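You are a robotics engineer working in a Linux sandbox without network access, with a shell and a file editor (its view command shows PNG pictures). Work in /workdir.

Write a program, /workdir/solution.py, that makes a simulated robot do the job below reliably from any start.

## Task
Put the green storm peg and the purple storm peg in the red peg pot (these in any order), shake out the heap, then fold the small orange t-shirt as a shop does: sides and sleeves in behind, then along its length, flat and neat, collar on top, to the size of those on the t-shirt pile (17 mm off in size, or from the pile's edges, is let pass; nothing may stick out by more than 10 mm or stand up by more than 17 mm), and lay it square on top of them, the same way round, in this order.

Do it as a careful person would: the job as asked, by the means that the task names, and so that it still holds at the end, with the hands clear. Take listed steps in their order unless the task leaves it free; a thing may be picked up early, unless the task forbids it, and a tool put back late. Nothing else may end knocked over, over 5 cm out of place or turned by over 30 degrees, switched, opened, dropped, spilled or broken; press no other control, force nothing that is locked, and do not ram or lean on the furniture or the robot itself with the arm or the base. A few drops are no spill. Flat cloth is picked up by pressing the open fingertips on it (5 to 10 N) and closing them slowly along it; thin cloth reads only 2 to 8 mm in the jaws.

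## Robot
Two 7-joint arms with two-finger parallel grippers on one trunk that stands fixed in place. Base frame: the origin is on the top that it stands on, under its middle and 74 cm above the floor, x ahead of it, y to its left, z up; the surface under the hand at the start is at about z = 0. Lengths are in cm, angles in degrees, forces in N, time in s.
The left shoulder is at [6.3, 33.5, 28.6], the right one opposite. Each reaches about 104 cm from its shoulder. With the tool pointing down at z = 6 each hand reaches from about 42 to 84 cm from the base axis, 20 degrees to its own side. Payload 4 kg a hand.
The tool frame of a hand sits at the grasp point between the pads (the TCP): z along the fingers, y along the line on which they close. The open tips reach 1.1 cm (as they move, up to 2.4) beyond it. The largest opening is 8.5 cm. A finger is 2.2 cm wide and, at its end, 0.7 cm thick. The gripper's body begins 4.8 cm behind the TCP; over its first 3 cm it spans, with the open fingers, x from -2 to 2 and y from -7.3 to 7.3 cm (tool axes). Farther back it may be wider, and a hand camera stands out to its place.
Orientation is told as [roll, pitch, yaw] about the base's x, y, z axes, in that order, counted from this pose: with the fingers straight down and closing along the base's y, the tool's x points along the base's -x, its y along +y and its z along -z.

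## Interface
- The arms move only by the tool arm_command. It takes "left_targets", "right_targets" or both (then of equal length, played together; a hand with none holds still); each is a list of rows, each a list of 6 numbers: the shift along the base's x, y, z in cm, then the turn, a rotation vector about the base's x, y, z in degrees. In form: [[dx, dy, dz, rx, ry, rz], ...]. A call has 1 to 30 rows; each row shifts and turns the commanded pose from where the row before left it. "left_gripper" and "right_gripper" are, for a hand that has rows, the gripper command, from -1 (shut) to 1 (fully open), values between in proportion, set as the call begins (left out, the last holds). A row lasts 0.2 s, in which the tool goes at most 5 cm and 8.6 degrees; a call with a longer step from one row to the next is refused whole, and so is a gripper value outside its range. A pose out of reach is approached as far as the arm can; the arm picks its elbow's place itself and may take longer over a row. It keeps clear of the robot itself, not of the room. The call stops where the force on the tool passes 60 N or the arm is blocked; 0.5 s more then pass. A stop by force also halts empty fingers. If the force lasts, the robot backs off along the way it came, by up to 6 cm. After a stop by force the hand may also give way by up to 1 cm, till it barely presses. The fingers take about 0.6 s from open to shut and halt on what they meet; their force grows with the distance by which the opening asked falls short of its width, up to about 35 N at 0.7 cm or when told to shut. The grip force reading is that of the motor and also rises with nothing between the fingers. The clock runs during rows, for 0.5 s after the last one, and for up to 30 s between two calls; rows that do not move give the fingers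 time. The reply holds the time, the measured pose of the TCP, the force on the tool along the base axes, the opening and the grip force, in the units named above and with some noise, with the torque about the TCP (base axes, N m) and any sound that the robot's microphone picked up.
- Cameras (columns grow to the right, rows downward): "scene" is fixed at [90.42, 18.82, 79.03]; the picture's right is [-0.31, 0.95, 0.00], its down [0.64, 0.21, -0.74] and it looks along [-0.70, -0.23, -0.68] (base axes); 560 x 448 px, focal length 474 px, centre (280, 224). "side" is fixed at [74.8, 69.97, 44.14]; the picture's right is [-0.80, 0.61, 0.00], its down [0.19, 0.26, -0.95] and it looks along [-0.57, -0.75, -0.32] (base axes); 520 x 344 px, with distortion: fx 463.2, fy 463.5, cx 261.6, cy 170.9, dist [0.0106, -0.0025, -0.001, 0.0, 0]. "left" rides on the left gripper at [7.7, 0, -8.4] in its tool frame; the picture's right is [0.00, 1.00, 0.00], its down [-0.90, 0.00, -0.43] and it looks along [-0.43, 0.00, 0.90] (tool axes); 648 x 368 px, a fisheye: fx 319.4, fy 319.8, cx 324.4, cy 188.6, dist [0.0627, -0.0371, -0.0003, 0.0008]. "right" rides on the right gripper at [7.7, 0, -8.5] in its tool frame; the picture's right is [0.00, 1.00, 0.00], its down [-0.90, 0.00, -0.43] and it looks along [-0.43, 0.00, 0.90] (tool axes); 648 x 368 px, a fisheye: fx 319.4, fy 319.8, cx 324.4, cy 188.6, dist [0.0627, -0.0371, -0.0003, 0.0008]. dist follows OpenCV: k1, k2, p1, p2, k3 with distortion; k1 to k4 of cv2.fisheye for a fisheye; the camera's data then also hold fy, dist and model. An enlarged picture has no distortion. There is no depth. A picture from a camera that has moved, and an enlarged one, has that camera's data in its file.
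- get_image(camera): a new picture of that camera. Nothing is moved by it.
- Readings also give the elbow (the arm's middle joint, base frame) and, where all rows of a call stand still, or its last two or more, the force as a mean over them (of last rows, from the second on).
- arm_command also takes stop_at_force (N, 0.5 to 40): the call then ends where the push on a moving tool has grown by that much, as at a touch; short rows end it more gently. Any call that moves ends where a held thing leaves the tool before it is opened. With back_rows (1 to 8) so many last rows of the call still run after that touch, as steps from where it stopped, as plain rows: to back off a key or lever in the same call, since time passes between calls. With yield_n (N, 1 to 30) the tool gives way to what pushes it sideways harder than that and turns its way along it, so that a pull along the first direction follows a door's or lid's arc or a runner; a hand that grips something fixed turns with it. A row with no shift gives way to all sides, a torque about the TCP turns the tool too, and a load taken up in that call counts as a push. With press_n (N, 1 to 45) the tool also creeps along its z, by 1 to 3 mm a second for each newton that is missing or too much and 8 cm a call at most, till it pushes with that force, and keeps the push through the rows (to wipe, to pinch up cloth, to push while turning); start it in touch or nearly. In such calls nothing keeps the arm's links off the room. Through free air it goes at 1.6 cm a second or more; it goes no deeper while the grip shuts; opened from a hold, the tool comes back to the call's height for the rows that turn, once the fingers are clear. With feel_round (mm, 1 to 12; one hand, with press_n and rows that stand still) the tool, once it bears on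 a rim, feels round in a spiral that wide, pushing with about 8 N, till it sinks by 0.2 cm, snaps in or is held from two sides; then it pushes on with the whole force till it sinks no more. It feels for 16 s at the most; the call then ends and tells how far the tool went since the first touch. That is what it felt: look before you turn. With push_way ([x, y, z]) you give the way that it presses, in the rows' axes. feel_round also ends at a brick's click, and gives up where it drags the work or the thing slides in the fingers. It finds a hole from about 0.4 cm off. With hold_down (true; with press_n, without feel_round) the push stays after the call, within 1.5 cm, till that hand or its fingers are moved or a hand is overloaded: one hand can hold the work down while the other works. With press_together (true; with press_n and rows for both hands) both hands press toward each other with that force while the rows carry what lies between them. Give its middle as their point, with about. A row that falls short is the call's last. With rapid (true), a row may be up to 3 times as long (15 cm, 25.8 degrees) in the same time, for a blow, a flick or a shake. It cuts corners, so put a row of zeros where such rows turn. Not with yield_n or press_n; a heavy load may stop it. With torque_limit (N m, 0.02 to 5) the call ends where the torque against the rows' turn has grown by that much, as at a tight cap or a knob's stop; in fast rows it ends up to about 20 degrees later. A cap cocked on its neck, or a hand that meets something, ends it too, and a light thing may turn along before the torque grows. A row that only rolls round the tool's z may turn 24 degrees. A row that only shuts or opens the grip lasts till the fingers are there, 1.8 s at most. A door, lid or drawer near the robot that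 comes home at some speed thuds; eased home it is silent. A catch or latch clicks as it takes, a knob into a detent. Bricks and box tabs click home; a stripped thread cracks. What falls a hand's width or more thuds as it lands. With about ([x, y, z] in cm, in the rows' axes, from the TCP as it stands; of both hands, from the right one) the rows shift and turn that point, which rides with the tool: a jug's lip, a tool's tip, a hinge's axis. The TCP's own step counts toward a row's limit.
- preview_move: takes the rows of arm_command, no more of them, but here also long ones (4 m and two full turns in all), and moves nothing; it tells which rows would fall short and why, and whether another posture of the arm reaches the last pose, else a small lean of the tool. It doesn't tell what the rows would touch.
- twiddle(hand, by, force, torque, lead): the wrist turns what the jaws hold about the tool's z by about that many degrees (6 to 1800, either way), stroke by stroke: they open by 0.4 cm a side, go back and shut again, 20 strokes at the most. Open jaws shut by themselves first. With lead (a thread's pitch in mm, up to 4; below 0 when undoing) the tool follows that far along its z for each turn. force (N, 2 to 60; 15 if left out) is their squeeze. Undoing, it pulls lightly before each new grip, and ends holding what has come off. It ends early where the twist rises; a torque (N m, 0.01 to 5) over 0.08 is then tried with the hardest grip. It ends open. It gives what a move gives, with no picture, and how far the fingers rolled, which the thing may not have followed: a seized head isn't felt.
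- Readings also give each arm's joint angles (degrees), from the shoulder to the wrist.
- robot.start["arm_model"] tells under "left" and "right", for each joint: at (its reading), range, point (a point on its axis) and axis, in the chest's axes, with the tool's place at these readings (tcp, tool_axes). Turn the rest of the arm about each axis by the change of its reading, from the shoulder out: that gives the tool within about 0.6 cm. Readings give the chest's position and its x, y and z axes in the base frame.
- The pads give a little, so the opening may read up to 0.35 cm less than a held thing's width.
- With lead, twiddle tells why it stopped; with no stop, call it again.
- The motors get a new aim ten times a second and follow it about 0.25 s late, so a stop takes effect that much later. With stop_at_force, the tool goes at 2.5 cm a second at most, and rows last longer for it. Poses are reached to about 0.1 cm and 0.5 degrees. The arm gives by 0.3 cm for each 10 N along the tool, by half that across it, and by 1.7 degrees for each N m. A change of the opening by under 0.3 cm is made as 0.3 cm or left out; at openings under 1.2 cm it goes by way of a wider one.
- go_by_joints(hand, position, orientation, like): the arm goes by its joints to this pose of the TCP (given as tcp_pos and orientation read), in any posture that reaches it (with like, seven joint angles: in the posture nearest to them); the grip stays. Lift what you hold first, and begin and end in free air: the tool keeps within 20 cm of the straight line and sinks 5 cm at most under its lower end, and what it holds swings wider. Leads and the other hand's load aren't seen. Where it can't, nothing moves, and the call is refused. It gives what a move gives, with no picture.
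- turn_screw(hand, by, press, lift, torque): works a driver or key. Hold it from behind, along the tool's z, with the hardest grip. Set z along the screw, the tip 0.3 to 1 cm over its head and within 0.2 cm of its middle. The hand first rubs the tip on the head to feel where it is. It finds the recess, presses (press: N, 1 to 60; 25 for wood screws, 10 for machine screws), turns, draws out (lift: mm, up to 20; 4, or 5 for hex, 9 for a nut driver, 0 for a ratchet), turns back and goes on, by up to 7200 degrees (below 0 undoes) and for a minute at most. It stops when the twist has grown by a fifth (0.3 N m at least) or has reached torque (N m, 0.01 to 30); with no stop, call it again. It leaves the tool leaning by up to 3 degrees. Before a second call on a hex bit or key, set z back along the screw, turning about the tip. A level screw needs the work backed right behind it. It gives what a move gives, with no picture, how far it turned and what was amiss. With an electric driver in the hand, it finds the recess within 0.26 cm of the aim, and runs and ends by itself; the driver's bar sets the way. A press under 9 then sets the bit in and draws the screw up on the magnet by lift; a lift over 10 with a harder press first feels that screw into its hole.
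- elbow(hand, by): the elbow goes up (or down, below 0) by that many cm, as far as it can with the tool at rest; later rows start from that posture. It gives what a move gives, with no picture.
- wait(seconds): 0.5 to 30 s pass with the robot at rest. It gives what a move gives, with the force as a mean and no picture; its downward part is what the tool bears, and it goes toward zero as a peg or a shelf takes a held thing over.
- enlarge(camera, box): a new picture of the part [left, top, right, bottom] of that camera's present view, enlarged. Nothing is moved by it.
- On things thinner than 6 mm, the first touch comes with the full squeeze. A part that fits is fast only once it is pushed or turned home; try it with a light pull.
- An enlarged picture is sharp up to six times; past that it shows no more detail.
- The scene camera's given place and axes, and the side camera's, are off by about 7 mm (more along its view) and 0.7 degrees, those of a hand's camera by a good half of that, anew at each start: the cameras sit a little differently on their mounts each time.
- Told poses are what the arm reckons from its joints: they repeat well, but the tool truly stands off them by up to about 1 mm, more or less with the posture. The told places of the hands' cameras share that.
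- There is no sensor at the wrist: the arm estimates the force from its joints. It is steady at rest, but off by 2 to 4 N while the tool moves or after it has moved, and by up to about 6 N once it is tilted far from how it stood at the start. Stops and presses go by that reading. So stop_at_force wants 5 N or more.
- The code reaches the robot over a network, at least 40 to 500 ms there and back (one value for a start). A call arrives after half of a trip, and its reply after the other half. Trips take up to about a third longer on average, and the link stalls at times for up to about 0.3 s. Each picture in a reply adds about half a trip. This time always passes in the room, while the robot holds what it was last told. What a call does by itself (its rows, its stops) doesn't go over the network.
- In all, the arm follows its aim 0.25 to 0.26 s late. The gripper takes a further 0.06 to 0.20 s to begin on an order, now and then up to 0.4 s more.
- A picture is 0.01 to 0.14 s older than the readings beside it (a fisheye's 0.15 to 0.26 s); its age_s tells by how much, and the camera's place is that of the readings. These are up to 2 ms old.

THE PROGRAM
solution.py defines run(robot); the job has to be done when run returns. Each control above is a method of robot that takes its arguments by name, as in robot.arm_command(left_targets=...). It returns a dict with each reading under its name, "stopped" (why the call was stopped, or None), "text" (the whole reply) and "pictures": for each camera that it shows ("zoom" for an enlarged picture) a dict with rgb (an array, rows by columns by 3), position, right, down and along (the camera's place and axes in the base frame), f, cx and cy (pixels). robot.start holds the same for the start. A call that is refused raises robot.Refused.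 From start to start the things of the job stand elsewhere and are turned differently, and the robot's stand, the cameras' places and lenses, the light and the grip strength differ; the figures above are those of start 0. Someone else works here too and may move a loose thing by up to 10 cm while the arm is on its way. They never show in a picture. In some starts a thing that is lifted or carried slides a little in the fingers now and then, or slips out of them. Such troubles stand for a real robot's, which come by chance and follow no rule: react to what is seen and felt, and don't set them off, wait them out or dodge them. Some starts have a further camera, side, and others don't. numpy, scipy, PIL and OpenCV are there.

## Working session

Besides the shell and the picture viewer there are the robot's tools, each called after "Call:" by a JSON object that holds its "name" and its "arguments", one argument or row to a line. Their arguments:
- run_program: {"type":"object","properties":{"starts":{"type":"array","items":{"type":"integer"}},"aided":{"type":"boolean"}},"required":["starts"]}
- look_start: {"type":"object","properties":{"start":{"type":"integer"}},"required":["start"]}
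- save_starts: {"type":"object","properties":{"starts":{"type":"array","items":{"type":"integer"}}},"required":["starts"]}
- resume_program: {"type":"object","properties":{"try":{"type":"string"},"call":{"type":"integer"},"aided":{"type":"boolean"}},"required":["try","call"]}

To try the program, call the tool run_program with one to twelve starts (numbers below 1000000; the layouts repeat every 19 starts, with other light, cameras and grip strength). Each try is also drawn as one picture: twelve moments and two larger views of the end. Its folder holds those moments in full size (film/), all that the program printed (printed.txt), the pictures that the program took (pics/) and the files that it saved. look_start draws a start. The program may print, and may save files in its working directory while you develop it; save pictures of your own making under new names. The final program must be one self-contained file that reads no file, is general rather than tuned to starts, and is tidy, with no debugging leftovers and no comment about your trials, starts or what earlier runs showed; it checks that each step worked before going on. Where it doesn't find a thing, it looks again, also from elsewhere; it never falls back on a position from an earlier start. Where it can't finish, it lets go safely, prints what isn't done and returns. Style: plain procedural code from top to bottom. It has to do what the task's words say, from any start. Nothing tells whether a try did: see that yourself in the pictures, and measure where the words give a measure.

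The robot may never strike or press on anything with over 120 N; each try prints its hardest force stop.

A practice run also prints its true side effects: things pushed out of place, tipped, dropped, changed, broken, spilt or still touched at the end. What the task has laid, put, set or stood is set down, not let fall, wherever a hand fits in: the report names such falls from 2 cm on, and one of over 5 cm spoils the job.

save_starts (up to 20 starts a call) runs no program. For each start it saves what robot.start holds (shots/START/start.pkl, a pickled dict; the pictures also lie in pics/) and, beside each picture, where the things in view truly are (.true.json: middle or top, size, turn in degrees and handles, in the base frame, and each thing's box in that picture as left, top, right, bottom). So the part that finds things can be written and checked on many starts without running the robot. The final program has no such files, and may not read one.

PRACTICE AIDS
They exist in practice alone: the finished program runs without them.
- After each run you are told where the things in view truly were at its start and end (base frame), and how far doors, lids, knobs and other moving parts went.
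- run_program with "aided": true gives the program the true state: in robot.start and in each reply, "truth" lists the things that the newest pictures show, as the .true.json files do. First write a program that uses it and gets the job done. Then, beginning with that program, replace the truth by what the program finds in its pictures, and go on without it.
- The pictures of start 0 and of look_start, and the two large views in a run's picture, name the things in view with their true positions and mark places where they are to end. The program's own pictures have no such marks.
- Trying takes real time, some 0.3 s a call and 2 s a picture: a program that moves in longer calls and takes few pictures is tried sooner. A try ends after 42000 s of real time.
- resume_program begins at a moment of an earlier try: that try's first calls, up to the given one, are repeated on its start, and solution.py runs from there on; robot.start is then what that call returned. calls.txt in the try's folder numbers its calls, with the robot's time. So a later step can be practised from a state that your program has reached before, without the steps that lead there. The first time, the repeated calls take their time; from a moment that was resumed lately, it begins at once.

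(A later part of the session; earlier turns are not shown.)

Call:
{"name": "run_program", "arguments": {
  "starts": [760,763,778,780,786,791,800,808,812,822,823,834],
  "aided": true
}}

```text
start 760: the program ran to its end; ended at 883 s after 420 calls; force stops 0; side effects: none; picture: runs/022_start760/film.png
truly, at the start (base frame, cm): green storm peg middle [48.3, -31.7, 1.2], turned -92.0 degrees; red peg pot middle [32.2, -29.5, 3.4], turned 172.0 degrees; purple storm peg middle [42.4, -30.9, 1.2], turned -106.0 degrees; small orange t-shirt middle [36.8, -3.6, 3.0], its own corners (two of the hem, then the upper outer ends) [[36.0, 3.5, 0.2], [36.6, -2.0, 0.1], [26.6, -7.2, 0.1], [44.3, 2.4, 0.1]], the middle of its top edge [34.1, -12.2, 0.4], 20% lying open; peg tray middle [38.9, -30.4, 0.6], turned 82.0 degrees
truly, at the end (base frame, cm): green storm peg middle [32.8, -29.8, 1.6], turned -175.0 degrees; red peg pot middle [32.2, -29.5, 3.4], turned 172.0 degrees; purple storm peg middle [32.5, -29.7, 3.2], turned -176.0 degrees; small orange t-shirt middle [37.8, 46.9, 7.4], its own corners (two of the hem, then the upper outer ends) [[28.6, 46.1, 7.4], [28.7, 49.8, 7.2], [39.2, 49.3, 7.1], [37.7, 48.5, 8.0]], the middle of its top edge [27.6, 49.6, 6.4], 27% lying open; folded yellow t-shirt middle [37.3, 47.2, 5.2], turned 85.0 degrees; folded green t-shirt middle [37.8, 46.8, 3.1], turned 86.0 degrees; folded blue t-shirt middle [36.8, 48.0, 1.0], turned 84.0 degrees

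start 763: the program ran to its end; ended at 865 s after 445 calls; force stops 0; side effects: none; picture: runs/022_start763/film.png
truly, at the start (base frame, cm): green storm peg middle [41.9, -29.6, 1.2], turned -98.0 degrees; red peg pot middle [26.1, -25.6, 3.4], turned 166.0 degrees; purple storm peg middle [36.1, -28.1, 1.2], turned -112.0 degrees; small orange t-shirt middle [29.2, 3.1, 3.0], its own corners (two of the hem, then the upper outer ends) [[30.0, -3.9, 0.2], [29.4, 1.6, 0.1], [39.4, 6.8, 0.1], [21.7, -2.8, 0.1]], the middle of its top edge [31.9, 11.8, 0.4], 20% lying open; peg tray middle [32.7, -27.3, 0.6], turned 76.0 degrees
truly, at the end (base frame, cm): green storm peg middle [26.1, -25.7, 1.6], turned -160.0 degrees; red peg pot middle [26.1, -25.6, 3.4], turned 165.0 degrees; purple storm peg middle [26.3, -25.5, 3.2], turned -162.0 degrees; small orange t-shirt middle [34.0, 8.4, 0.3], its own corners (two of the hem, then the upper outer ends) [[11.2, -7.9, 0.2], [11.3, 24.2, 0.2], [47.4, 20.3, 1.3], [45.5, -14.7, 0.9]], the middle of its top edge [53.5, 9.7, 0.2], 95% lying open; folded yellow t-shirt middle [28.1, 49.2, 5.2], turned 90.0 degrees; folded green t-shirt middle [28.6, 48.6, 3.1], turned 93.0 degrees

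start 778: the program ran to its end; ended at 687 s after 320 calls; force stops 0; side effects: none; picture: runs/022_start778/film.png
truly, at the start (base frame, cm): green storm peg middle [44.8, -28.3, 1.2], turned -65.0 degrees; red peg pot middle [29.3, -33.6, 3.4], turned -161.0 degrees; purple storm peg middle [39.1, -30.3, 1.2], turned -79.0 degrees; small orange t-shirt middle [34.2, -6.9, 3.0], its own corners (two of the hem, then the upper outer ends) [[35.0, -13.9, 0.2], [34.4, -8.4, 0.1], [44.4, -3.2, 0.1], [26.7, -12.8, 0.1]], the middle of its top edge [36.9, 1.8, 0.4], 20% lying open; peg tray middle [35.8, -31.4, 0.6], turned 109.0 degrees; folded yellow t-shirt middle [40.5, 37.3, 5.2], turned 99.0 degrees; folded green t-shirt middle [41.1, 37.3, 3.1], turned 100.0 degrees
truly, at the end (base frame, cm): green storm peg middle [30.0, -33.5, 1.6], turned -1.0 degrees; red peg pot middle [29.4, -33.6, 3.4], turned -161.0 degrees; purple storm peg middle [30.1, -33.7, 3.2], turned -4.0 degrees; small orange t-shirt middle [32.4, 6.7, 1.1], its own corners (two of the hem, then the upper outer ends) [[24.0, -19.1, 0.7], [49.7, -0.9, 1.2], [28.4, 28.0, 0.9], [42.0, 2.6, 0.1]], the middle of its top edge [27.2, 22.5, 0.2], 43% lying open; folded yellow t-shirt middle [40.6, 37.3, 5.2], turned 98.0 degrees; folded green t-shirt middle [41.1, 37.3, 3.1], turned 100.0 degrees; folded blue t-shirt middle [39.7, 37.2, 1.0], turned 97.0 degrees

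start 780: the program ran to its end; ended at 743 s after 356 calls; force stops 0; side effects: none; picture: runs/022_start780/film.png
truly, at the start (base frame, cm): green storm peg middle [43.6, -23.9, 1.2], turned -79.0 degrees; red peg pot middle [27.4, -25.3, 3.4], turned -175.0 degrees; purple storm peg middle [37.7, -24.4, 1.2], turned -93.0 degrees; small orange t-shirt middle [36.8, -3.6, 3.0], its own corners (two of the hem, then the upper outer ends) [[36.0, 3.5, 0.2], [36.6, -2.0, 0.1], [26.6, -7.2, 0.1], [44.3, 2.4, 0.1]], the middle of its top edge [34.1, -12.2, 0.4], 20% lying open; peg tray middle [34.2, -24.7, 0.6], turned 95.0 degrees
truly, at the end (base frame, cm): green storm peg middle [27.6, -25.3, 1.6], turned -162.0 degrees; red peg pot middle [27.4, -25.3, 3.4], turned -175.0 degrees; purple storm peg middle [27.6, -25.4, 3.2], turned -163.0 degrees; small orange t-shirt middle [37.3, 7.6, 0.8], its own corners (two of the hem, then the upper outer ends) [[14.2, -5.2, 0.2], [18.4, 12.3, 1.6], [55.0, 11.3, 1.1], [49.6, -11.1, 0.8]], the middle of its top edge [49.9, 14.8, 0.2], 66% lying open; folded yellow t-shirt middle [33.6, 48.9, 5.2], turned 119.0 degrees; folded green t-shirt middle [34.2, 49.0, 3.1], turned 120.0 degrees

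start 786: the program ran to its end; ended at 691 s after 333 calls; force stops 0; side effects: none; picture: runs/022_start786/film.png
truly, at the start (base frame, cm): green storm peg middle [41.1, -23.4, 1.2], turned -64.0 degrees; red peg pot middle [25.7, -28.9, 3.4], turned -160.0 degrees; purple storm peg middle [35.4, -25.4, 1.2], turned -78.0 degrees; small orange t-shirt middle [29.2, 3.2, 3.0], its own corners (two of the hem, then the upper outer ends) [[30.0, -3.9, 0.2], [29.4, 1.6, 0.1], [39.4, 6.8, 0.1], [21.7, -2.8, 0.1]], the middle of its top edge [31.9, 11.8, 0.4], 20% lying open; peg tray middle [32.1, -26.6, 0.6], turned 110.0 degrees
truly, at the end (base frame, cm): green storm peg middle [26.1, -29.0, 1.6], turned 11.0 degrees; red peg pot middle [25.8, -29.0, 3.4], turned -159.0 degrees; purple storm peg middle [25.9, -28.9, 3.2], turned -167.0 degrees; small orange t-shirt middle [34.3, 2.9, 0.7], its own corners (two of the hem, then the upper outer ends) [[14.1, -11.1, 0.6], [12.9, 15.1, 1.7], [45.7, 24.4, 1.7], [38.8, -16.7, 1.6]], the middle of its top edge [54.2, 2.0, -0.1], 83% lying open; folded yellow t-shirt middle [30.5, 49.6, 5.2], turned 88.0 degrees; folded green t-shirt middle [31.1, 49.4, 3.1], turned 89.0 degrees

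start 791: the program ran to its end; ended at 808 s after 379 calls; force stops 0; side effects: child tee on the floor; picture: runs/022_start791/film.png
truly, at the start (base frame, cm): green storm peg middle [46.6, -36.2, 1.2], turned -92.0 degrees; red peg pot middle [30.4, -34.0, 3.4], turned 172.0 degrees; purple storm peg middle [40.6, -35.4, 1.2], turned -106.0 degrees; small orange t-shirt middle [34.2, -6.8, 3.0], its own corners (two of the hem, then the upper outer ends) [[35.0, -13.9, 0.2], [34.4, -8.4, 0.1], [44.4, -3.2, 0.1], [26.7, -12.8, 0.1]], the middle of its top edge [36.9, 1.8, 0.4], 20% lying open; peg tray middle [37.1, -34.9, 0.6], turned 82.0 degrees
truly, at the end (base frame, cm): green storm peg middle [30.5, -33.8, 1.6], turned -2.0 degrees; red peg pot middle [30.3, -34.0, 3.4], turned 172.0 degrees; purple storm peg middle [30.7, -34.1, 3.2], turned 175.0 degrees; small orange t-shirt middle [62.2, -2.6, -71.7], its own corners (two of the hem, then the upper outer ends) [[70.5, 0.2, -73.8], [65.4, -14.7, -72.3], [61.4, 0.5, -73.9], [57.0, -17.7, -73.7]], the middle of its top edge [58.3, -1.9, -73.7], 25% lying open; folded yellow t-shirt middle [35.8, 42.8, 5.2], turned 93.0 degrees; folded green t-shirt middle [36.5, 42.6, 3.1], turned 94.0 degrees; folded blue t-shirt middle [35.1, 43.1, 1.0], turned 92.0 degrees

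start 800: the program ran to its end; ended at 798 s after 411 calls; force stops 0; side effects: none; picture: runs/022_start800/film.png
truly, at the start (base frame, cm): green storm peg middle [39.1, -28.3, 1.2], turned -96.0 degrees; red peg pot middle [23.2, -25.0, 3.4], turned 168.0 degrees; purple storm peg middle [33.2, -27.1, 1.2], turned -110.0 degrees; small orange t-shirt middle [29.2, 3.1, 3.0], its own corners (two of the hem, then the upper outer ends) [[30.0, -3.9, 0.2], [29.4, 1.6, 0.1], [39.4, 6.8, 0.1], [21.7, -2.8, 0.1]], the middle of its top edge [31.9, 11.8, 0.4], 20% lying open; peg tray middle [29.8, -26.4, 0.6], turned 78.0 degrees
truly, at the end (base frame, cm): green storm peg middle [23.8, -24.9, 1.6], turned -154.0 degrees; red peg pot middle [23.6, -25.0, 3.4], turned 172.0 degrees; purple storm peg middle [23.6, -25.2, 3.2], turned -156.0 degrees; small orange t-shirt middle [33.7, 48.7, 7.2], its own corners (two of the hem, then the upper outer ends) [[27.3, 48.6, 7.5], [30.2, 53.3, 7.1], [30.6, 46.1, 7.2], [31.9, 50.5, 7.1]], the middle of its top edge [23.4, 53.8, 3.5], 30% lying open; folded yellow t-shirt middle [35.2, 49.5, 5.2], turned 69.0 degrees; folded green t-shirt middle [35.8, 49.0, 3.1], turned 70.0 degrees; folded blue t-shirt middle [35.2, 49.8, 1.0], turned 68.0 degrees

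start 808: the program ran to its end; ended at 813 s after 356 calls; force stops 0; side effects: none; picture: runs/022_start808/film.png
truly, at the start (base frame, cm): green storm peg middle [38.3, -36.5, 1.2], turned -95.0 degrees; red peg pot middle [22.3, -33.4, 3.4], turned 169.0 degrees; purple storm peg middle [32.4, -35.4, 1.2], turned -109.0 degrees; small orange t-shirt middle [31.8, -8.6, 3.0], its own corners (two of the hem, then the upper outer ends) [[31.0, -1.5, 0.2], [31.6, -7.0, 0.1], [21.6, -12.2, 0.1], [39.3, -2.6, 0.1]], the middle of its top edge [29.1, -17.2, 0.4], 20% lying open; peg tray middle [29.0, -34.7, 0.6], turned 79.0 degrees
truly, at the end (base frame, cm): green storm peg middle [22.7, -33.5, 1.6], turned -1.0 degrees; red peg pot middle [22.4, -33.6, 3.4], turned 168.0 degrees; purple storm peg middle [22.4, -33.3, 3.2], turned 178.0 degrees; small orange t-shirt middle [28.6, 44.9, 7.3], its own corners (two of the hem, then the upper outer ends) [[21.2, 42.7, 7.1], [20.2, 46.2, 7.4], [27.2, 44.1, 7.2], [27.5, 46.2, 7.2]], the middle of its top edge [18.0, 41.2, 6.3], 28% lying open; folded yellow t-shirt middle [28.3, 45.6, 5.2], turned 105.0 degrees; folded green t-shirt middle [28.9, 45.6, 3.1], turned 106.0 degrees; folded blue t-shirt middle [27.6, 45.5, 1.0], turned 104.0 degrees

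start 812: the program ran to its end; ended at 919 s after 442 calls; force stops 0; side effects: none; picture: runs/022_start812/film.png
truly, at the start (base frame, cm): green storm peg middle [42.5, -38.6, 1.2], turned -100.0 degrees; red peg pot middle [26.8, -34.0, 3.4], turned 164.0 degrees; purple storm peg middle [36.7, -36.9, 1.2], turned -114.0 degrees; small orange t-shirt middle [29.2, -6.9, 3.0], its own corners (two of the hem, then the upper outer ends) [[30.0, -13.9, 0.2], [29.4, -8.4, 0.1], [39.4, -3.2, 0.1], [21.7, -12.8, 0.1]], the middle of its top edge [31.9, 1.8, 0.4], 20% lying open; peg tray middle [33.4, -36.0, 0.6], turned 74.0 degrees
truly, at the end (base frame, cm): green storm peg middle [27.0, -34.6, 1.6], turned -6.0 degrees; red peg pot middle [26.9, -34.4, 3.4], turned 162.0 degrees; purple storm peg middle [27.2, -34.2, 3.2], turned 179.0 degrees; small orange t-shirt middle [34.1, -0.2, 0.4], its own corners (two of the hem, then the upper outer ends) [[11.5, -15.9, 0.3], [11.3, 15.9, 0.9], [45.2, 6.8, 1.4], [45.7, -21.8, 0.4]], the middle of its top edge [53.7, 1.5, 0.2], 93% lying open; folded yellow t-shirt middle [31.1, 41.9, 5.2], turned 79.0 degrees; folded green t-shirt middle [31.7, 41.6, 3.1], turned 80.0 degrees

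start 822: the program ran to its end; ended at 975 s after 521 calls; force stops 0; side effects: none; picture: runs/022_start822/film.png
truly, at the start (base frame, cm): green storm peg middle [44.0, -26.4, 1.2], turned -91.0 degrees; red peg pot middle [27.8, -24.3, 3.4], turned 173.0 degrees; purple storm peg middle [38.0, -25.6, 1.2], turned -105.0 degrees; small orange t-shirt middle [34.2, -1.9, 3.0], its own corners (two of the hem, then the upper outer ends) [[35.0, -8.9, 0.2], [34.4, -3.4, 0.1], [44.4, 1.8, 0.1], [26.7, -7.8, 0.1]], the middle of its top edge [36.9, 6.8, 0.4], 20% lying open; peg tray middle [34.5, -25.2, 0.6], turned 83.0 degrees; folded yellow t-shirt middle [39.8, 42.4, 5.2], turned 94.0 degrees
truly, at the end (base frame, cm): green storm peg middle [28.7, -24.0, 1.6], turned -157.0 degrees; red peg pot middle [27.8, -24.3, 3.4], turned 173.0 degrees; purple storm peg middle [28.6, -24.0, 3.2], turned -156.0 degrees; small orange t-shirt middle [41.2, 43.9, 7.5], its own corners (two of the hem, then the upper outer ends) [[41.4, 43.9, 6.4], [35.0, 50.5, 6.4], [38.4, 46.4, 6.3], [41.3, 34.7, 6.3]], the middle of its top edge [28.0, 42.5, 5.7], 29% lying open; folded yellow t-shirt middle [40.0, 42.7, 5.2], turned 94.0 degrees; folded green t-shirt middle [40.4, 42.4, 3.1], turned 95.0 degrees; folded blue t-shirt middle [39.1, 42.8, 1.0], turned 93.0 degrees

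start 823: the program ran to its end; ended at 868 s after 414 calls; force stops 0; side effects: none; picture: runs/022_start823/film.png
truly, at the start (base frame, cm): green storm peg middle [37.5, -32.2, 1.2], turned -78.0 degrees; red peg pot middle [21.3, -33.8, 3.4], turned -174.0 degrees; purple storm peg middle [31.5, -32.8, 1.2], turned -92.0 degrees; small orange t-shirt middle [29.2, -1.9, 3.0], its own corners (two of the hem, then the upper outer ends) [[30.0, -8.9, 0.2], [29.4, -3.4, 0.1], [39.4, 1.8, 0.1], [21.7, -7.8, 0.1]], the middle of its top edge [31.9, 6.8, 0.4], 20% lying open; peg tray middle [28.0, -33.1, 0.6], turned 96.0 degrees
truly, at the end (base frame, cm): green storm peg middle [21.3, -33.5, 1.6], turned -3.0 degrees; red peg pot middle [21.4, -33.6, 3.4], turned -175.0 degrees; purple storm peg middle [21.4, -33.5, 3.2], turned 177.0 degrees; small orange t-shirt middle [34.0, 1.0, 0.4], its own corners (two of the hem, then the upper outer ends) [[11.9, -15.5, 0.2], [11.3, 16.5, 0.2], [36.5, 9.8, 1.0], [44.9, -17.8, 0.5]], the middle of its top edge [53.8, 2.3, 0.2], 91% lying open; folded yellow t-shirt middle [32.8, 43.3, 5.2], turned 113.0 degrees; folded green t-shirt middle [33.3, 43.5, 3.1], turned 115.0 degrees

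start 834: the program ran to its end; ended at 743 s after 372 calls; force stops 0; side effects: none; picture: runs/022_start834/film.png
truly, at the start (base frame, cm): green storm peg middle [40.3, -25.3, 1.2], turned -76.0 degrees; red peg pot middle [24.2, -27.6, 3.4], turned -172.0 degrees; purple storm peg middle [34.4, -26.1, 1.2], turned -90.0 degrees; small orange t-shirt middle [31.8, 1.4, 3.0], its own corners (two of the hem, then the upper outer ends) [[31.0, 8.5, 0.2], [31.6, 3.0, 0.1], [21.6, -2.2, 0.1], [39.3, 7.4, 0.1]], the middle of its top edge [29.1, -7.2, 0.4], 20% lying open; peg tray middle [30.9, -26.6, 0.6], turned 98.0 degrees
truly, at the end (base frame, cm): green storm peg middle [25.1, -26.9, 1.6], turned 21.0 degrees; red peg pot middle [24.9, -27.0, 3.4], turned -168.0 degrees; purple storm peg middle [24.8, -26.7, 3.2], turned -162.0 degrees; small orange t-shirt middle [23.7, 15.3, 1.0], its own corners (two of the hem, then the upper outer ends) [[20.7, -8.4, 1.5], [37.0, 3.5, 0.2], [27.1, 32.5, 0.5], [32.0, 11.7, 0.8]], the middle of its top edge [21.6, 29.2, 0.3], 46% lying open; folded yellow t-shirt middle [28.4, 47.5, 5.2], turned 83.0 degrees; folded green t-shirt middle [29.1, 47.3, 3.1], turned 85.0 degrees
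```

```bash
cd /workdir; for d in runs/022_start*; do echo "== $d"; grep -E "JUDGE|RESULT|Trying again|END|missed|^folded|^span|^strip|^fit.*area" $d/log.txt | sed -E 's/collar \[[^]]*\]//; s/^fit \([^)]*\)/fit/' | cut -c1-230; done
```

```text
== runs/022_start760
span 51.9 40.2 4
fit 1.0 area 1428.2 miss [0.4 0.6 1.3 2.7]
strip [9.3 9. ] [9.2 8.4] length 44.0 18.7 (-42.7+6.6j) (-42.1-6j)
folded (42.4-0.8j) 0.3 23.8 19.0 pile (37.3+46.9j) 177.2 23.1 19.2
JUDGE beyond [-1.4 -1.6 -0.3  0.1] size [-2.9 -0.2] skew 3.4 bulges [0.8 0.1] ledges [1.4 2.5] fold 0.7  top 4.8 2.8 print 34.5 (-5.1+0.1j)
JUDGE beyond [-1.4 -1.4 -0.4  0.2] size [-2.7 -0.2] skew 2.6 bulges [0.6 0.2] ledges [0.9 0.6] fold 0.8  top 4.0 2.4 print 32.1 (-5.2-0.1j)
JUDGE beyond [-0.9 -1.3 -0.4  0.3] size [-2.1 -0.1] skew 1.4 bulges [0.4 0.3] ledges [1.1 0.6] fold 0.7  top 4.9 2.3 print 32.8 (-5.2-0j)
JUDGE beyond [-0.2 -1.3 -0.5  0.3] size [-1.4 -0.2] skew 1.3 bulges [0.3 0.3] ledges [1.1 0.6] fold 0.7  top 3.0 2.2 print 33.0 (-5.2-0.1j)
RESULT {" pile's size": 0.85, ' on the pile': 0.75, 't sticks out': 0.6, 'rt stands up': 0.47, 'd is crooked': 0.48, 's not on top': 0.3}
span 52.4 42.3 4
fit 0.7 area 1459.2 miss [0.4 0.7 1.4 1.6]
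strip [9.5 8. ] [9.6 8.9] length 43.7 19.5 (-42.4+5.8j) (-42.4-6.6j)
folded (44.4+0.6j) 1.6 24.2 19.4 pile (37.4+47j) 176.8 23.1 19.2
JUDGE beyond [ 0.  -1.1  1.  -0.4] size [-1.   0.6] skew -3.2 bulges [0.4 0.7] ledges [1.  1.9] fold 0.5  top 3.8 2.6 print 34.8 (-5.2-0j)
JUDGE beyond [-0.2 -0.8  0.8 -0.2] size [-0.9  0.6] skew -4.9 bulges [0.1 0.6] ledges [0.9 0.8] fold 0.7  top 3.2 2.2 print 29.3 (-5.1-0.1j)
JUDGE beyond [-0.1 -0.7  0.9 -0.1] size [-0.7  0.8] skew -5.3 bulges [0.1 0.5] ledges [1.1 0.7] fold 0.7  top 3.1 2.2 print 31.4 (-5.2-0.2j)
RESULT {" pile's size": 0.46, ' on the pile': 0.76, 't sticks out': 0.59, 'rt stands up': 0.53, 'd is crooked': 0.48, 's not on top': 0.32}
== runs/022_start763
span 52.1 40.9 4
fit 0.5 area 1416.0 miss [0.4 0.7 1.4 3. ]
strip [9.7 9.3] [9.2 7.6] length 44.2 19.5 (-42.9+7j) (-41.8-5.4j)
folded (41-1.1j) -4.8 24.1 19.4 pile (28.4+48.2j) -176.3 22.8 18.8
JUDGE beyond [-1.9 -1.1  0.4  0.1] size [-3.   0.5] skew 0.9 bulges [0.1 0.5] ledges [1.2 4.6] fold 1.0  top 3.9 2.7 print 35.7 (-5.6+1.1j)
JUDGE beyond [ 0.1 -1.1  0.3 -0. ] size [-1.   0.3] skew 0.8 bulges [0.1 0.2] ledges [0.6 0.6] fold 0.6  top 2.8 2.1 print 31.9 (-5.6+0.9j)
RESULT {" pile's size": 0.58, ' on the pile': 0.64, 't sticks out': 0.16, 'rt stands up': 0.41, 'd is crooked': 0.45, 's not on top': 0.31}
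span 44.9 36.7 4
span 46.3 38.4 5
span 49.7 37.9 6
Trying again: the shirt's neck does not show
span 48.9 39.1 4
span 49.3 38.7 5
span 49.3 38.4 6
span 50.9 39.2 7
fit 2.0 area 1256.4 miss [0.9 2.3 3.4 4.4]
fit 2.0 area 1398.4 miss [0.6 1.  5.5 7.4]
fit 2.5 area 1416.3 miss [0.6 1.  5.3 7.5]
fit 1.8 area 1432.6 miss [0.7 1.  5.1 7.2]
RESULT {'not lie flat': inf}
== runs/022_start778
span 50.4 40.0 4
fit 0.1 area 1387.5 miss [0.4 0.8 3.5 6.1]
fit 0.3 area 1443.4 miss [0.4 0.9 1.5 2.9]
strip [9.5 8.6] [9.6 8.9] length 43.7 19.2 (-42.5+6.2j) (-42-6.5j)
folded (44.1+0.4j) -0.5 23.6 19.5 pile (40.6+37.2j) -169.2 22.6 18.9
JUDGE beyond [-1.6 -2.1  0.5  0.2] size [-3.7  0.6] skew -0.4 bulges [0.2 0.8] ledges [0.6 0.6] fold 0.2  top 4.0 2.2 print 35.2 (-4.3+0.6j)
JUDGE beyond [-0.3 -1.6  0.4 -0. ] size [-1.9  0.3] skew 1.2 bulges [0.2 0.4] ledges [0.6 0.6] fold 0.6  top 3.5 2.0 print 32.7 (-4.3+0.6j)
JUDGE beyond [ 0.4 -1.6  0.4 -0. ] size [-1.2  0.3] skew 0.0 bulges [0.1 0.6] ledges [0.6 0.6] fold 0.3  top 4.1 2.0 print 33.3 (-4.3+0.6j)
JUDGE beyond [ 0.4 -1.5  0.4  0.1] size [-1.1  0.4] skew 2.0 bulges [0.3 0.5] ledges [0.6 0.6] fold 0.8  top 4.4 2.0 print 32.9 (-4.4+0.6j)
RESULT {" pile's size": 0.67, ' on the pile': 0.89, 't sticks out': 0.5, 'rt stands up': 1.41, 'd is crooked': 0.54, 's not on top': 0.3}
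span 48.4 37.8 4
span 49.7 39.3 5
Trying again: the shirt's neck does not show
RESULT {'not lie flat': inf}
== runs/022_start780
span 53.6 41.1 4
fit -0.3 area 1448.5 miss [0.3 0.8 1.4 2.4]
strip [9.5 8.7] [9.2 8.1] length 44.2 19.2 (-43.3+6.5j) (-42.3-5.9j)
folded (44.6+0.7j) 0.0 24.2 19.3 pile (33.7+48.7j) -149.4 22.8 19.0
JUDGE beyond [-0.1  0.3  0.4  0.6] size [0.2 1. ] skew 1.4 bulges [0.1 0.6] ledges [0.7 0.6] fold 0.7  top 3.4 2.1 print 35.4 (-5+0.8j)
JUDGE beyond [-0.3  0.7  0.5  0.6] size [0.4 1.1] skew 2.7 bulges [0.1 0.3] ledges [0.6 0.6] fold 0.7  top 2.7 1.9 print 33.6 (-5.1+0.7j)
RESULT {" pile's size": 0.66, ' on the pile': 0.4, 't sticks out': 0.26, 'rt stands up': 0.47, 'd is crooked': 0.53, 's not on top': 0.3}
span 48.7 37.2 4
span 49.9 40.9 5
Trying again: the shirt's neck does not show
span 50.3 40.2 4
fit -3.3 area 986.5 miss [ 3.6  6.   9.5 11.6]
Trying again: the shirt's neck does not show
RESULT {'not lie flat': inf}
== runs/022_start786
span 53.0 40.9 4
fit 0.2 area 1462.5 miss [0.4 0.9 1.5 2.5]
strip [9.7 9.7] [9.3 7.4] length 43.9 19.6 (-43+7.4j) (-42.5-5j)
folded (41.2+1.9j) -0.7 24.9 19.2 pile (31.1+49.3j) 180.0 23.0 18.8
JUDGE beyond [ 1.2 -1.4  1.3 -1. ] size [-0.2  0.3] skew -4.6 bulges [0.1 0.5] ledges [1.1 0.7] fold 0.4  top 3.2 2.3 print 36.3 (-4+1.3j)
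JUDGE beyond [ 1.  -1.2  1.1 -0.7] size [-0.2  0.4] skew -3.5 bulges [0.1 0.1] ledges [0.9 0.6] fold 0.3  top 2.7 2.1 print 33.5 (-3.9+1j)
RESULT {" pile's size": 0.24, ' on the pile': 0.69, 't sticks out': 0.4, 'rt stands up': 0.35, 'd is crooked': 0.22, 's not on top': 0.3}
span 53.4 40.3 4
fit 0.4 area 1299.2 miss [0.7 2.3 3.9 6.2]
fit -1.3 area 1303.4 miss [0.6 2.4 5.  7. ]
fit -3.8 area 1355.2 miss [0.6 1.9 3.7 4.2]
fit -0.3 area 1250.2 miss [1.  1.9 3.4 5.7]
RESULT {'not lie flat': inf}
== runs/022_start791
span 51.8 40.8 4
fit 0.3 area 1443.3 miss [0.4 0.7 0.9 2.3]
strip [9.7 8.8] [9.4 8.1] length 43.7 19.6 (-42.8+6.6j) (-42-5.8j)
folded (44.2-0.5j) 0.0 24.2 19.6 pile (36.2+42.5j) -175.4 22.8 19.0
JUDGE beyond [-1.  -1.5  0.1 -0.2] size [-2.5 -0.1] skew -0.4 bulges [0.2 0.3] ledges [1.7 0.6] fold 0.3  top 5.0 2.6 print 33.6 (-4+0.3j)
JUDGE beyond [ 1.1 -1.4  0.2  0.1] size [-0.3  0.3] skew -1.4 bulges [0.2 0.1] ledges [0.7 0.7] fold 0.4  top 2.9 2.1 print 33.3 (-4+0.2j)
RESULT {" pile's size": 0.2, ' on the pile': 0.81, 't sticks out': 0.22, 'rt stands up': 0.47, 'd is crooked': 0.3, 's not on top': 0.3}
span 47.3 32.3 4
span 45.7 35.7 5
span 44.7 32.5 6
span 48.1 36.6 7
Trying again: the shirt's neck does not show
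span 46.7 39.0 4
span 47.4 37.5 5
span 47.3 37.2 6
span 48.8 37.0 7
Trying again: the shirt is not in view
RESULT {'not lie flat': inf}
== runs/022_start800
span 52.7 40.8 4
fit -1.0 area 1426.5 miss [0.3 0.9 1.6 2.9]
strip [9.2 9. ] [9.1 7.6] length 43.7 18.6 (-42.4+6.9j) (-41.6-5.5j)
folded (40.5-0.5j) -1.7 24.9 18.6 pile (35.6+49j) 160.6 23.0 18.9
JUDGE beyond [ 0.5 -0.4  0.2 -0.4] size [ 0.1 -0.3] skew -1.9 bulges [0.1 1. ] ledges [0.6 0.9] fold 0.4  top 3.4 2.6 print 32.9 (-4.8+0.1j)
JUDGE beyond [ 0.4 -0.1 -0.  -0.3] size [ 0.3 -0.4] skew -1.3 bulges [0.1 0.7] ledges [0.6 0.6] fold 0.3  top 2.8 2.0 print 31.4 (-4.8-0.2j)
RESULT {" pile's size": 0.22, ' on the pile': 0.24, 't sticks out': 0.67, 'rt stands up': 0.47, 'd is crooked': 0.23, 's not on top': 0.32}
Trying again: no tip of the shirt lies free
Trying again: the cloth was lost or held up on the way
span 52.6 41.2 4
fit -0.1 area 1444.8 miss [0.4 0.8 1.3 1.6]
strip [9.4 8.5] [9.5 8.6] length 43.1 19.1 (-41.8+6.1j) (-41.8-6.3j)
folded (40.7+0.9j) 1.5 24.9 19.1 pile (35.5+49.2j) 160.0 22.9 18.9
JUDGE beyond [ 2.2 -2.5  2.  -1.3] size [-0.2  0.8] skew -3.8 bulges [0.7 0.2] ledges [1.7 0.8] fold 0.4  top 4.3 2.4 print 30.5 (-0.5+1.6j)
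JUDGE beyond [ 1.7 -2.2  2.  -1.1] size [-0.4  1. ] skew -2.7 bulges [0.8 0.3] ledges [1.3 0.6] fold 0.6  top 2.7 2.1 print 30.8 (-0.6+1.7j)
RESULT {" pile's size": 0.56, ' on the pile': 1.28, 't sticks out': 0.8, 'rt stands up': 0.35, 'd is crooked': 0.41, 's not on top': 0.32}
== runs/022_start808
span 53.5 41.1 4
fit 2.7 area 1449.7 miss [0.3 0.6 1.2 1.6]
strip [9.5 7.8] [9.5 9.5] length 43.5 19.4 (-42.2+5.4j) (-42.4-7.1j)
folded (40.8+2j) 3.3 23.9 19.5 pile (28.8+45.5j) -163.7 22.5 18.8
JUDGE beyond [ 0.7 -1.2  0.6 -0.2] size [-0.4  0.4] skew 2.3 bulges [0.1 0.1] ledges [0.6 0.7] fold 0.6  top 3.5 2.3 print 37.0 (-5.1+0.5j)
JUDGE beyond [ 0.3 -1.   1.  -0.3] size [-0.6  0.7] skew 2.5 bulges [0.2 0.2] ledges [0.6 0.6] fold 0.6  top 2.7 1.8 print 32.6 (-4.9+0.7j)
RESULT {" pile's size": 0.4, ' on the pile': 0.58, 't sticks out': 0.22, 'rt stands up': 0.53, 'd is crooked': 0.42, 's not on top': 0.31}
span 51.1 38.9 4
fit 1.8 area 1454.6 miss [0.3 0.7 1.3 1.7]
strip [9.7 8.2] [9.8 8.9] length 43.2 19.9 (-41.9+5.8j) (-41.7-6.6j)
folded (42+2.7j) 0.6 24.1 19.6 pile (28.8+45.5j) -163.3 22.6 18.9
JUDGE beyond [ 0.9 -1.6  1.1 -0.1] size [-0.7  0.9] skew -0.6 bulges [0.6 0.6] ledges [0.6 0.6] fold 0.7  top 3.4 2.3 print 33.5 (-3.8+1.7j)
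JUDGE beyond [ 0.7 -1.5  1.1 -0. ] size [-0.8  1. ] skew 0.0 bulges [0.4 0.4] ledges [0.6 0.6] fold 0.6  top 2.5 2.0 print 34.3 (-3.9+1.8j)
RESULT {" pile's size": 0.62, ' on the pile': 0.88, 't sticks out': 0.4, 'rt stands up': 0.29, 'd is crooked': 0.43, 's not on top': 0.29}
== runs/022_start812
span 53.0 41.1 4
fit 0.3 area 1365.2 miss [0.4 0.7 2.8 4.7]
fit -0.1 area 1436.1 miss [0.5 1.  2.  3.5]
fit -0.1 area 1502.7 miss [0.5 1.  1.2 1.4]
strip [9.1 8.8] [9.  8.5] length 43.9 18.2 (-42.7+6.4j) (-42.2-6.1j)
folded (41.1-1j) 0.0 24.0 19.0 pile (31.8+41.6j) 169.3 22.6 18.7
JUDGE beyond [-1.5 -0.4 -0.2 -0.4] size [-1.9 -0.5] skew -0.8 bulges [0.2 0.3] ledges [1.2 0.7] fold 0.4  top 3.4 2.6 print 38.2 (-5.5+0.5j)
JUDGE beyond [-0.6 -0.1 -0.3 -0.2] size [-0.7 -0.4] skew 0.0 bulges [0.3 0.1] ledges [0.6 0.6] fold 0.6  top 3.4 2.2 print 35.8 (-5.5+0.2j)
JUDGE beyond [-0.4 -0.1 -0.3 -0.1] size [-0.5 -0.3] skew -0.8 bulges [0.2 0.2] ledges [0.6 0.6] fold 0.5  top 2.9 2.1 print 35.7 (-5.3+0.2j)
RESULT {" pile's size": 0.29, ' on the pile': 0.23, 't sticks out': 0.25, 'rt stands up': 0.47, 'd is crooked': 0.36, 's not on top': 0.28}
span 49.6 36.8 4
Trying again: the shirt's neck does not show
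span 52.6 41.3 4
fit -2.5 area 1327.0 miss [0.4 0.9 5.  8. ]
fit 0.4 area 1362.7 miss [0.5 2.1 6.4 9.2]
fit 0.9 area 1378.7 miss [0.7 1.4 6.3 9.3]
fit 2.1 area 1400.5 miss [0.7 1.3 6.5 9.4]
RESULT {'not lie flat': inf}
== runs/022_start822
span 53.0 40.9 4
fit -0.7 area 1407.0 miss [0.4 0.8 1.3 2.5]
strip [9.1 8.1] [9.1 8.7] length 43.4 18.5 (-42.6+5.9j) (-41.6-6.5j)
folded (43.5+1j) 2.4 24.6 18.6 pile (40.1+42.4j) -173.7 22.6 18.8
JUDGE beyond [ 1.8 -1.4 -0.3  0.4] size [0.4 0.1] skew 3.6 bulges [0.2 0.1] ledges [1.2 0.6] fold 0.3  top 3.6 2.3 print 34.9 (-3.3+0.6j)
JUDGE beyond [ 1.5 -1.1 -0.   0.6] size [0.4 0.6] skew 4.0 bulges [0.1 0.1] ledges [0.6 0.6] fold 0.5  top 2.6 2.1 print 33.7 (-3.5+0.4j)
RESULT {" pile's size": 0.33, ' on the pile': 0.88, 't sticks out': 0.12, 'rt stands up': 0.29, 'd is crooked': 0.35, 's not on top': 0.3}
span 49.6 37.8 4
Trying again: the shirt's neck does not show
span 50.4 39.8 4
Trying again: the shirt's neck does not show
span 47.8 40.9 4
span 50.7 39.1 5
fit 2.7 area 1367.7 miss [0.4 1.  3.6 5.4]
fit 0.6 area 1409.9 miss [0.3 0.6 1.  1.3]
strip [9.4 9.6] [9.4 8.3] length 42.5 19.2 (-41.7+7.2j) (-41.5-5.9j)
folded (43.4+0.8j) -3.7 25.1 19.8 pile (40.2+42.4j) -174.6 22.6 18.8
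JUDGE beyond [ 1.5 -0.4 -0.8  1.1] size [1.1 0.3] skew 4.8 bulges [0.5 0.5] ledges [1.1 0.6] fold 1.5  top 4.3 2.0 print 37.7 (-3.2-0.1j)
JUDGE beyond [ 0.9 -0.1 -1.   1.4] size [0.8 0.4] skew 0.7 bulges [0.1 0.7] ledges [0.8 0.6] fold 1.6  top 3.4 1.9 print 33.9 (-3.1-0.4j)
JUDGE beyond [ 0.8  0.1 -0.9  1.4] size [0.9 0.5] skew 0.5 bulges [0.1 0.7] ledges [0.6 0.7] fold 1.7  top 3.4 1.9 print 34.2 (-3.2-0.4j)
JUDGE beyond [ 0.8  0.1 -1.   1.5] size [0.9 0.5] skew 0.0 bulges [0.1 0.7] ledges [0.8 0.7] fold 1.6  top 3.4 1.9 print 33.7 (-3.3-0.5j)
RESULT {" pile's size": 0.55, ' on the pile': 0.87, 't sticks out': 0.7, 'rt stands up': 0.88, 'd is crooked': 1.14, 's not on top': 0.3}
== runs/022_start823
span 52.0 40.6 4
fit 0.2 area 1439.8 miss [0.5 1.  2.1 3.8]
fit 0.7 area 1393.6 miss [0.5 1.1 2.1 3.6]
fit -2.1 area 1478.8 miss [0.4 0.7 1.  1.3]
strip [9.7 8.9] [9.7 9. ] length 43.7 19.8 (-42.8+6.5j) (-42.8-6.6j)
folded (40.6+1.2j) -0.9 25.1 19.7 pile (33+43.6j) -155.5 22.9 19.0
JUDGE beyond [ 0.4  1.3  1.3 -0.3] size [1.6 1. ] skew -3.3 bulges [0.2 0.3] ledges [0.6 0.7] fold 1.7  top 4.5 2.1 print 40.0 (-4.5+1.6j)
JUDGE beyond [ 0.1  1.2  1.1 -0.2] size [1.2 0.9] skew -0.5 bulges [0.2 0.2] ledges [0.6 0.8] fold 1.7  top 3.3 1.5 print 37.0 (-4.5+1.8j)
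JUDGE beyond [ 0.1  1.2  1.1 -0.2] size [1.2 0.9] skew 0.0 bulges [0.1 0.2] ledges [0.6 0.9] fold 1.7  top 3.2 1.5 print 37.2 (-4.7+1.9j)
JUDGE beyond [ 0.1  1.3  1.1 -0.2] size [1.3 0.9] skew 0.0 bulges [0.1 0.2] ledges [0.7 0.6] fold 1.7  top 3.2 1.6 print 37.6 (-4.7+1.9j)
RESULT {" pile's size": 0.78, ' on the pile': 0.74, 't sticks out': 0.2, 'rt stands up': 0.94, 'd is crooked': 1.21, 's not on top': 0.27}
span 50.0 38.0 4
fit -2.1 area 1132.9 miss [ 1.7  3.3  8.9 10.5]
fit 2.0 area 1359.4 miss [ 0.4  0.9  7.3 10.1]
fit 3.2 area 1352.7 miss [0.6 1.  6.7 9.3]
fit 1.5 area 1373.3 miss [0.6 1.4 6.3 9.1]
RESULT {'not lie flat': inf}
== runs/022_start834
span 51.8 40.7 4
fit -0.4 area 1474.1 miss [0.4 0.8 1.3 1.9]
strip [9.8 9. ] [9.6 8.2] length 44.2 19.7 (-43.3+6.6j) (-42.7-5.8j)
folded (41.1+0.8j) -1.4 25.2 19.7 pile (29.1+47.3j) 174.4 23.0 19.1
JUDGE beyond [ 0.4 -2.7  0.7  0.1] size [-2.3  0.9] skew -0.8 bulges [0.4 1. ] ledges [3.  4.8] fold 0.2  top 4.4 2.5 print 38.1 (-2.2+1.1j)
JUDGE beyond [ 1.9 -2.   0.4  0.2] size [-0.1  0.7] skew 0.0 bulges [0.3 0.5] ledges [1.  0.6] fold 0.6  top 2.9 2.0 print 35.8 (-2.5+0.7j)
RESULT {" pile's size": 0.4, ' on the pile': 1.18, 't sticks out': 0.5, 'rt stands up': 0.53, 'd is crooked': 0.43, 's not on top': 0.28}
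span 47.8 36.0 4
span 47.1 38.8 5
span 48.2 36.2 6
span 49.4 39.5 7
Trying again: the shirt's neck does not show
span 47.2 38.2 4
span 48.4 36.9 5
span 48.0 38.2 6
span 47.4 36.8 7
Trying again: the shirt's neck does not show
RESULT {'not lie flat': inf}
```

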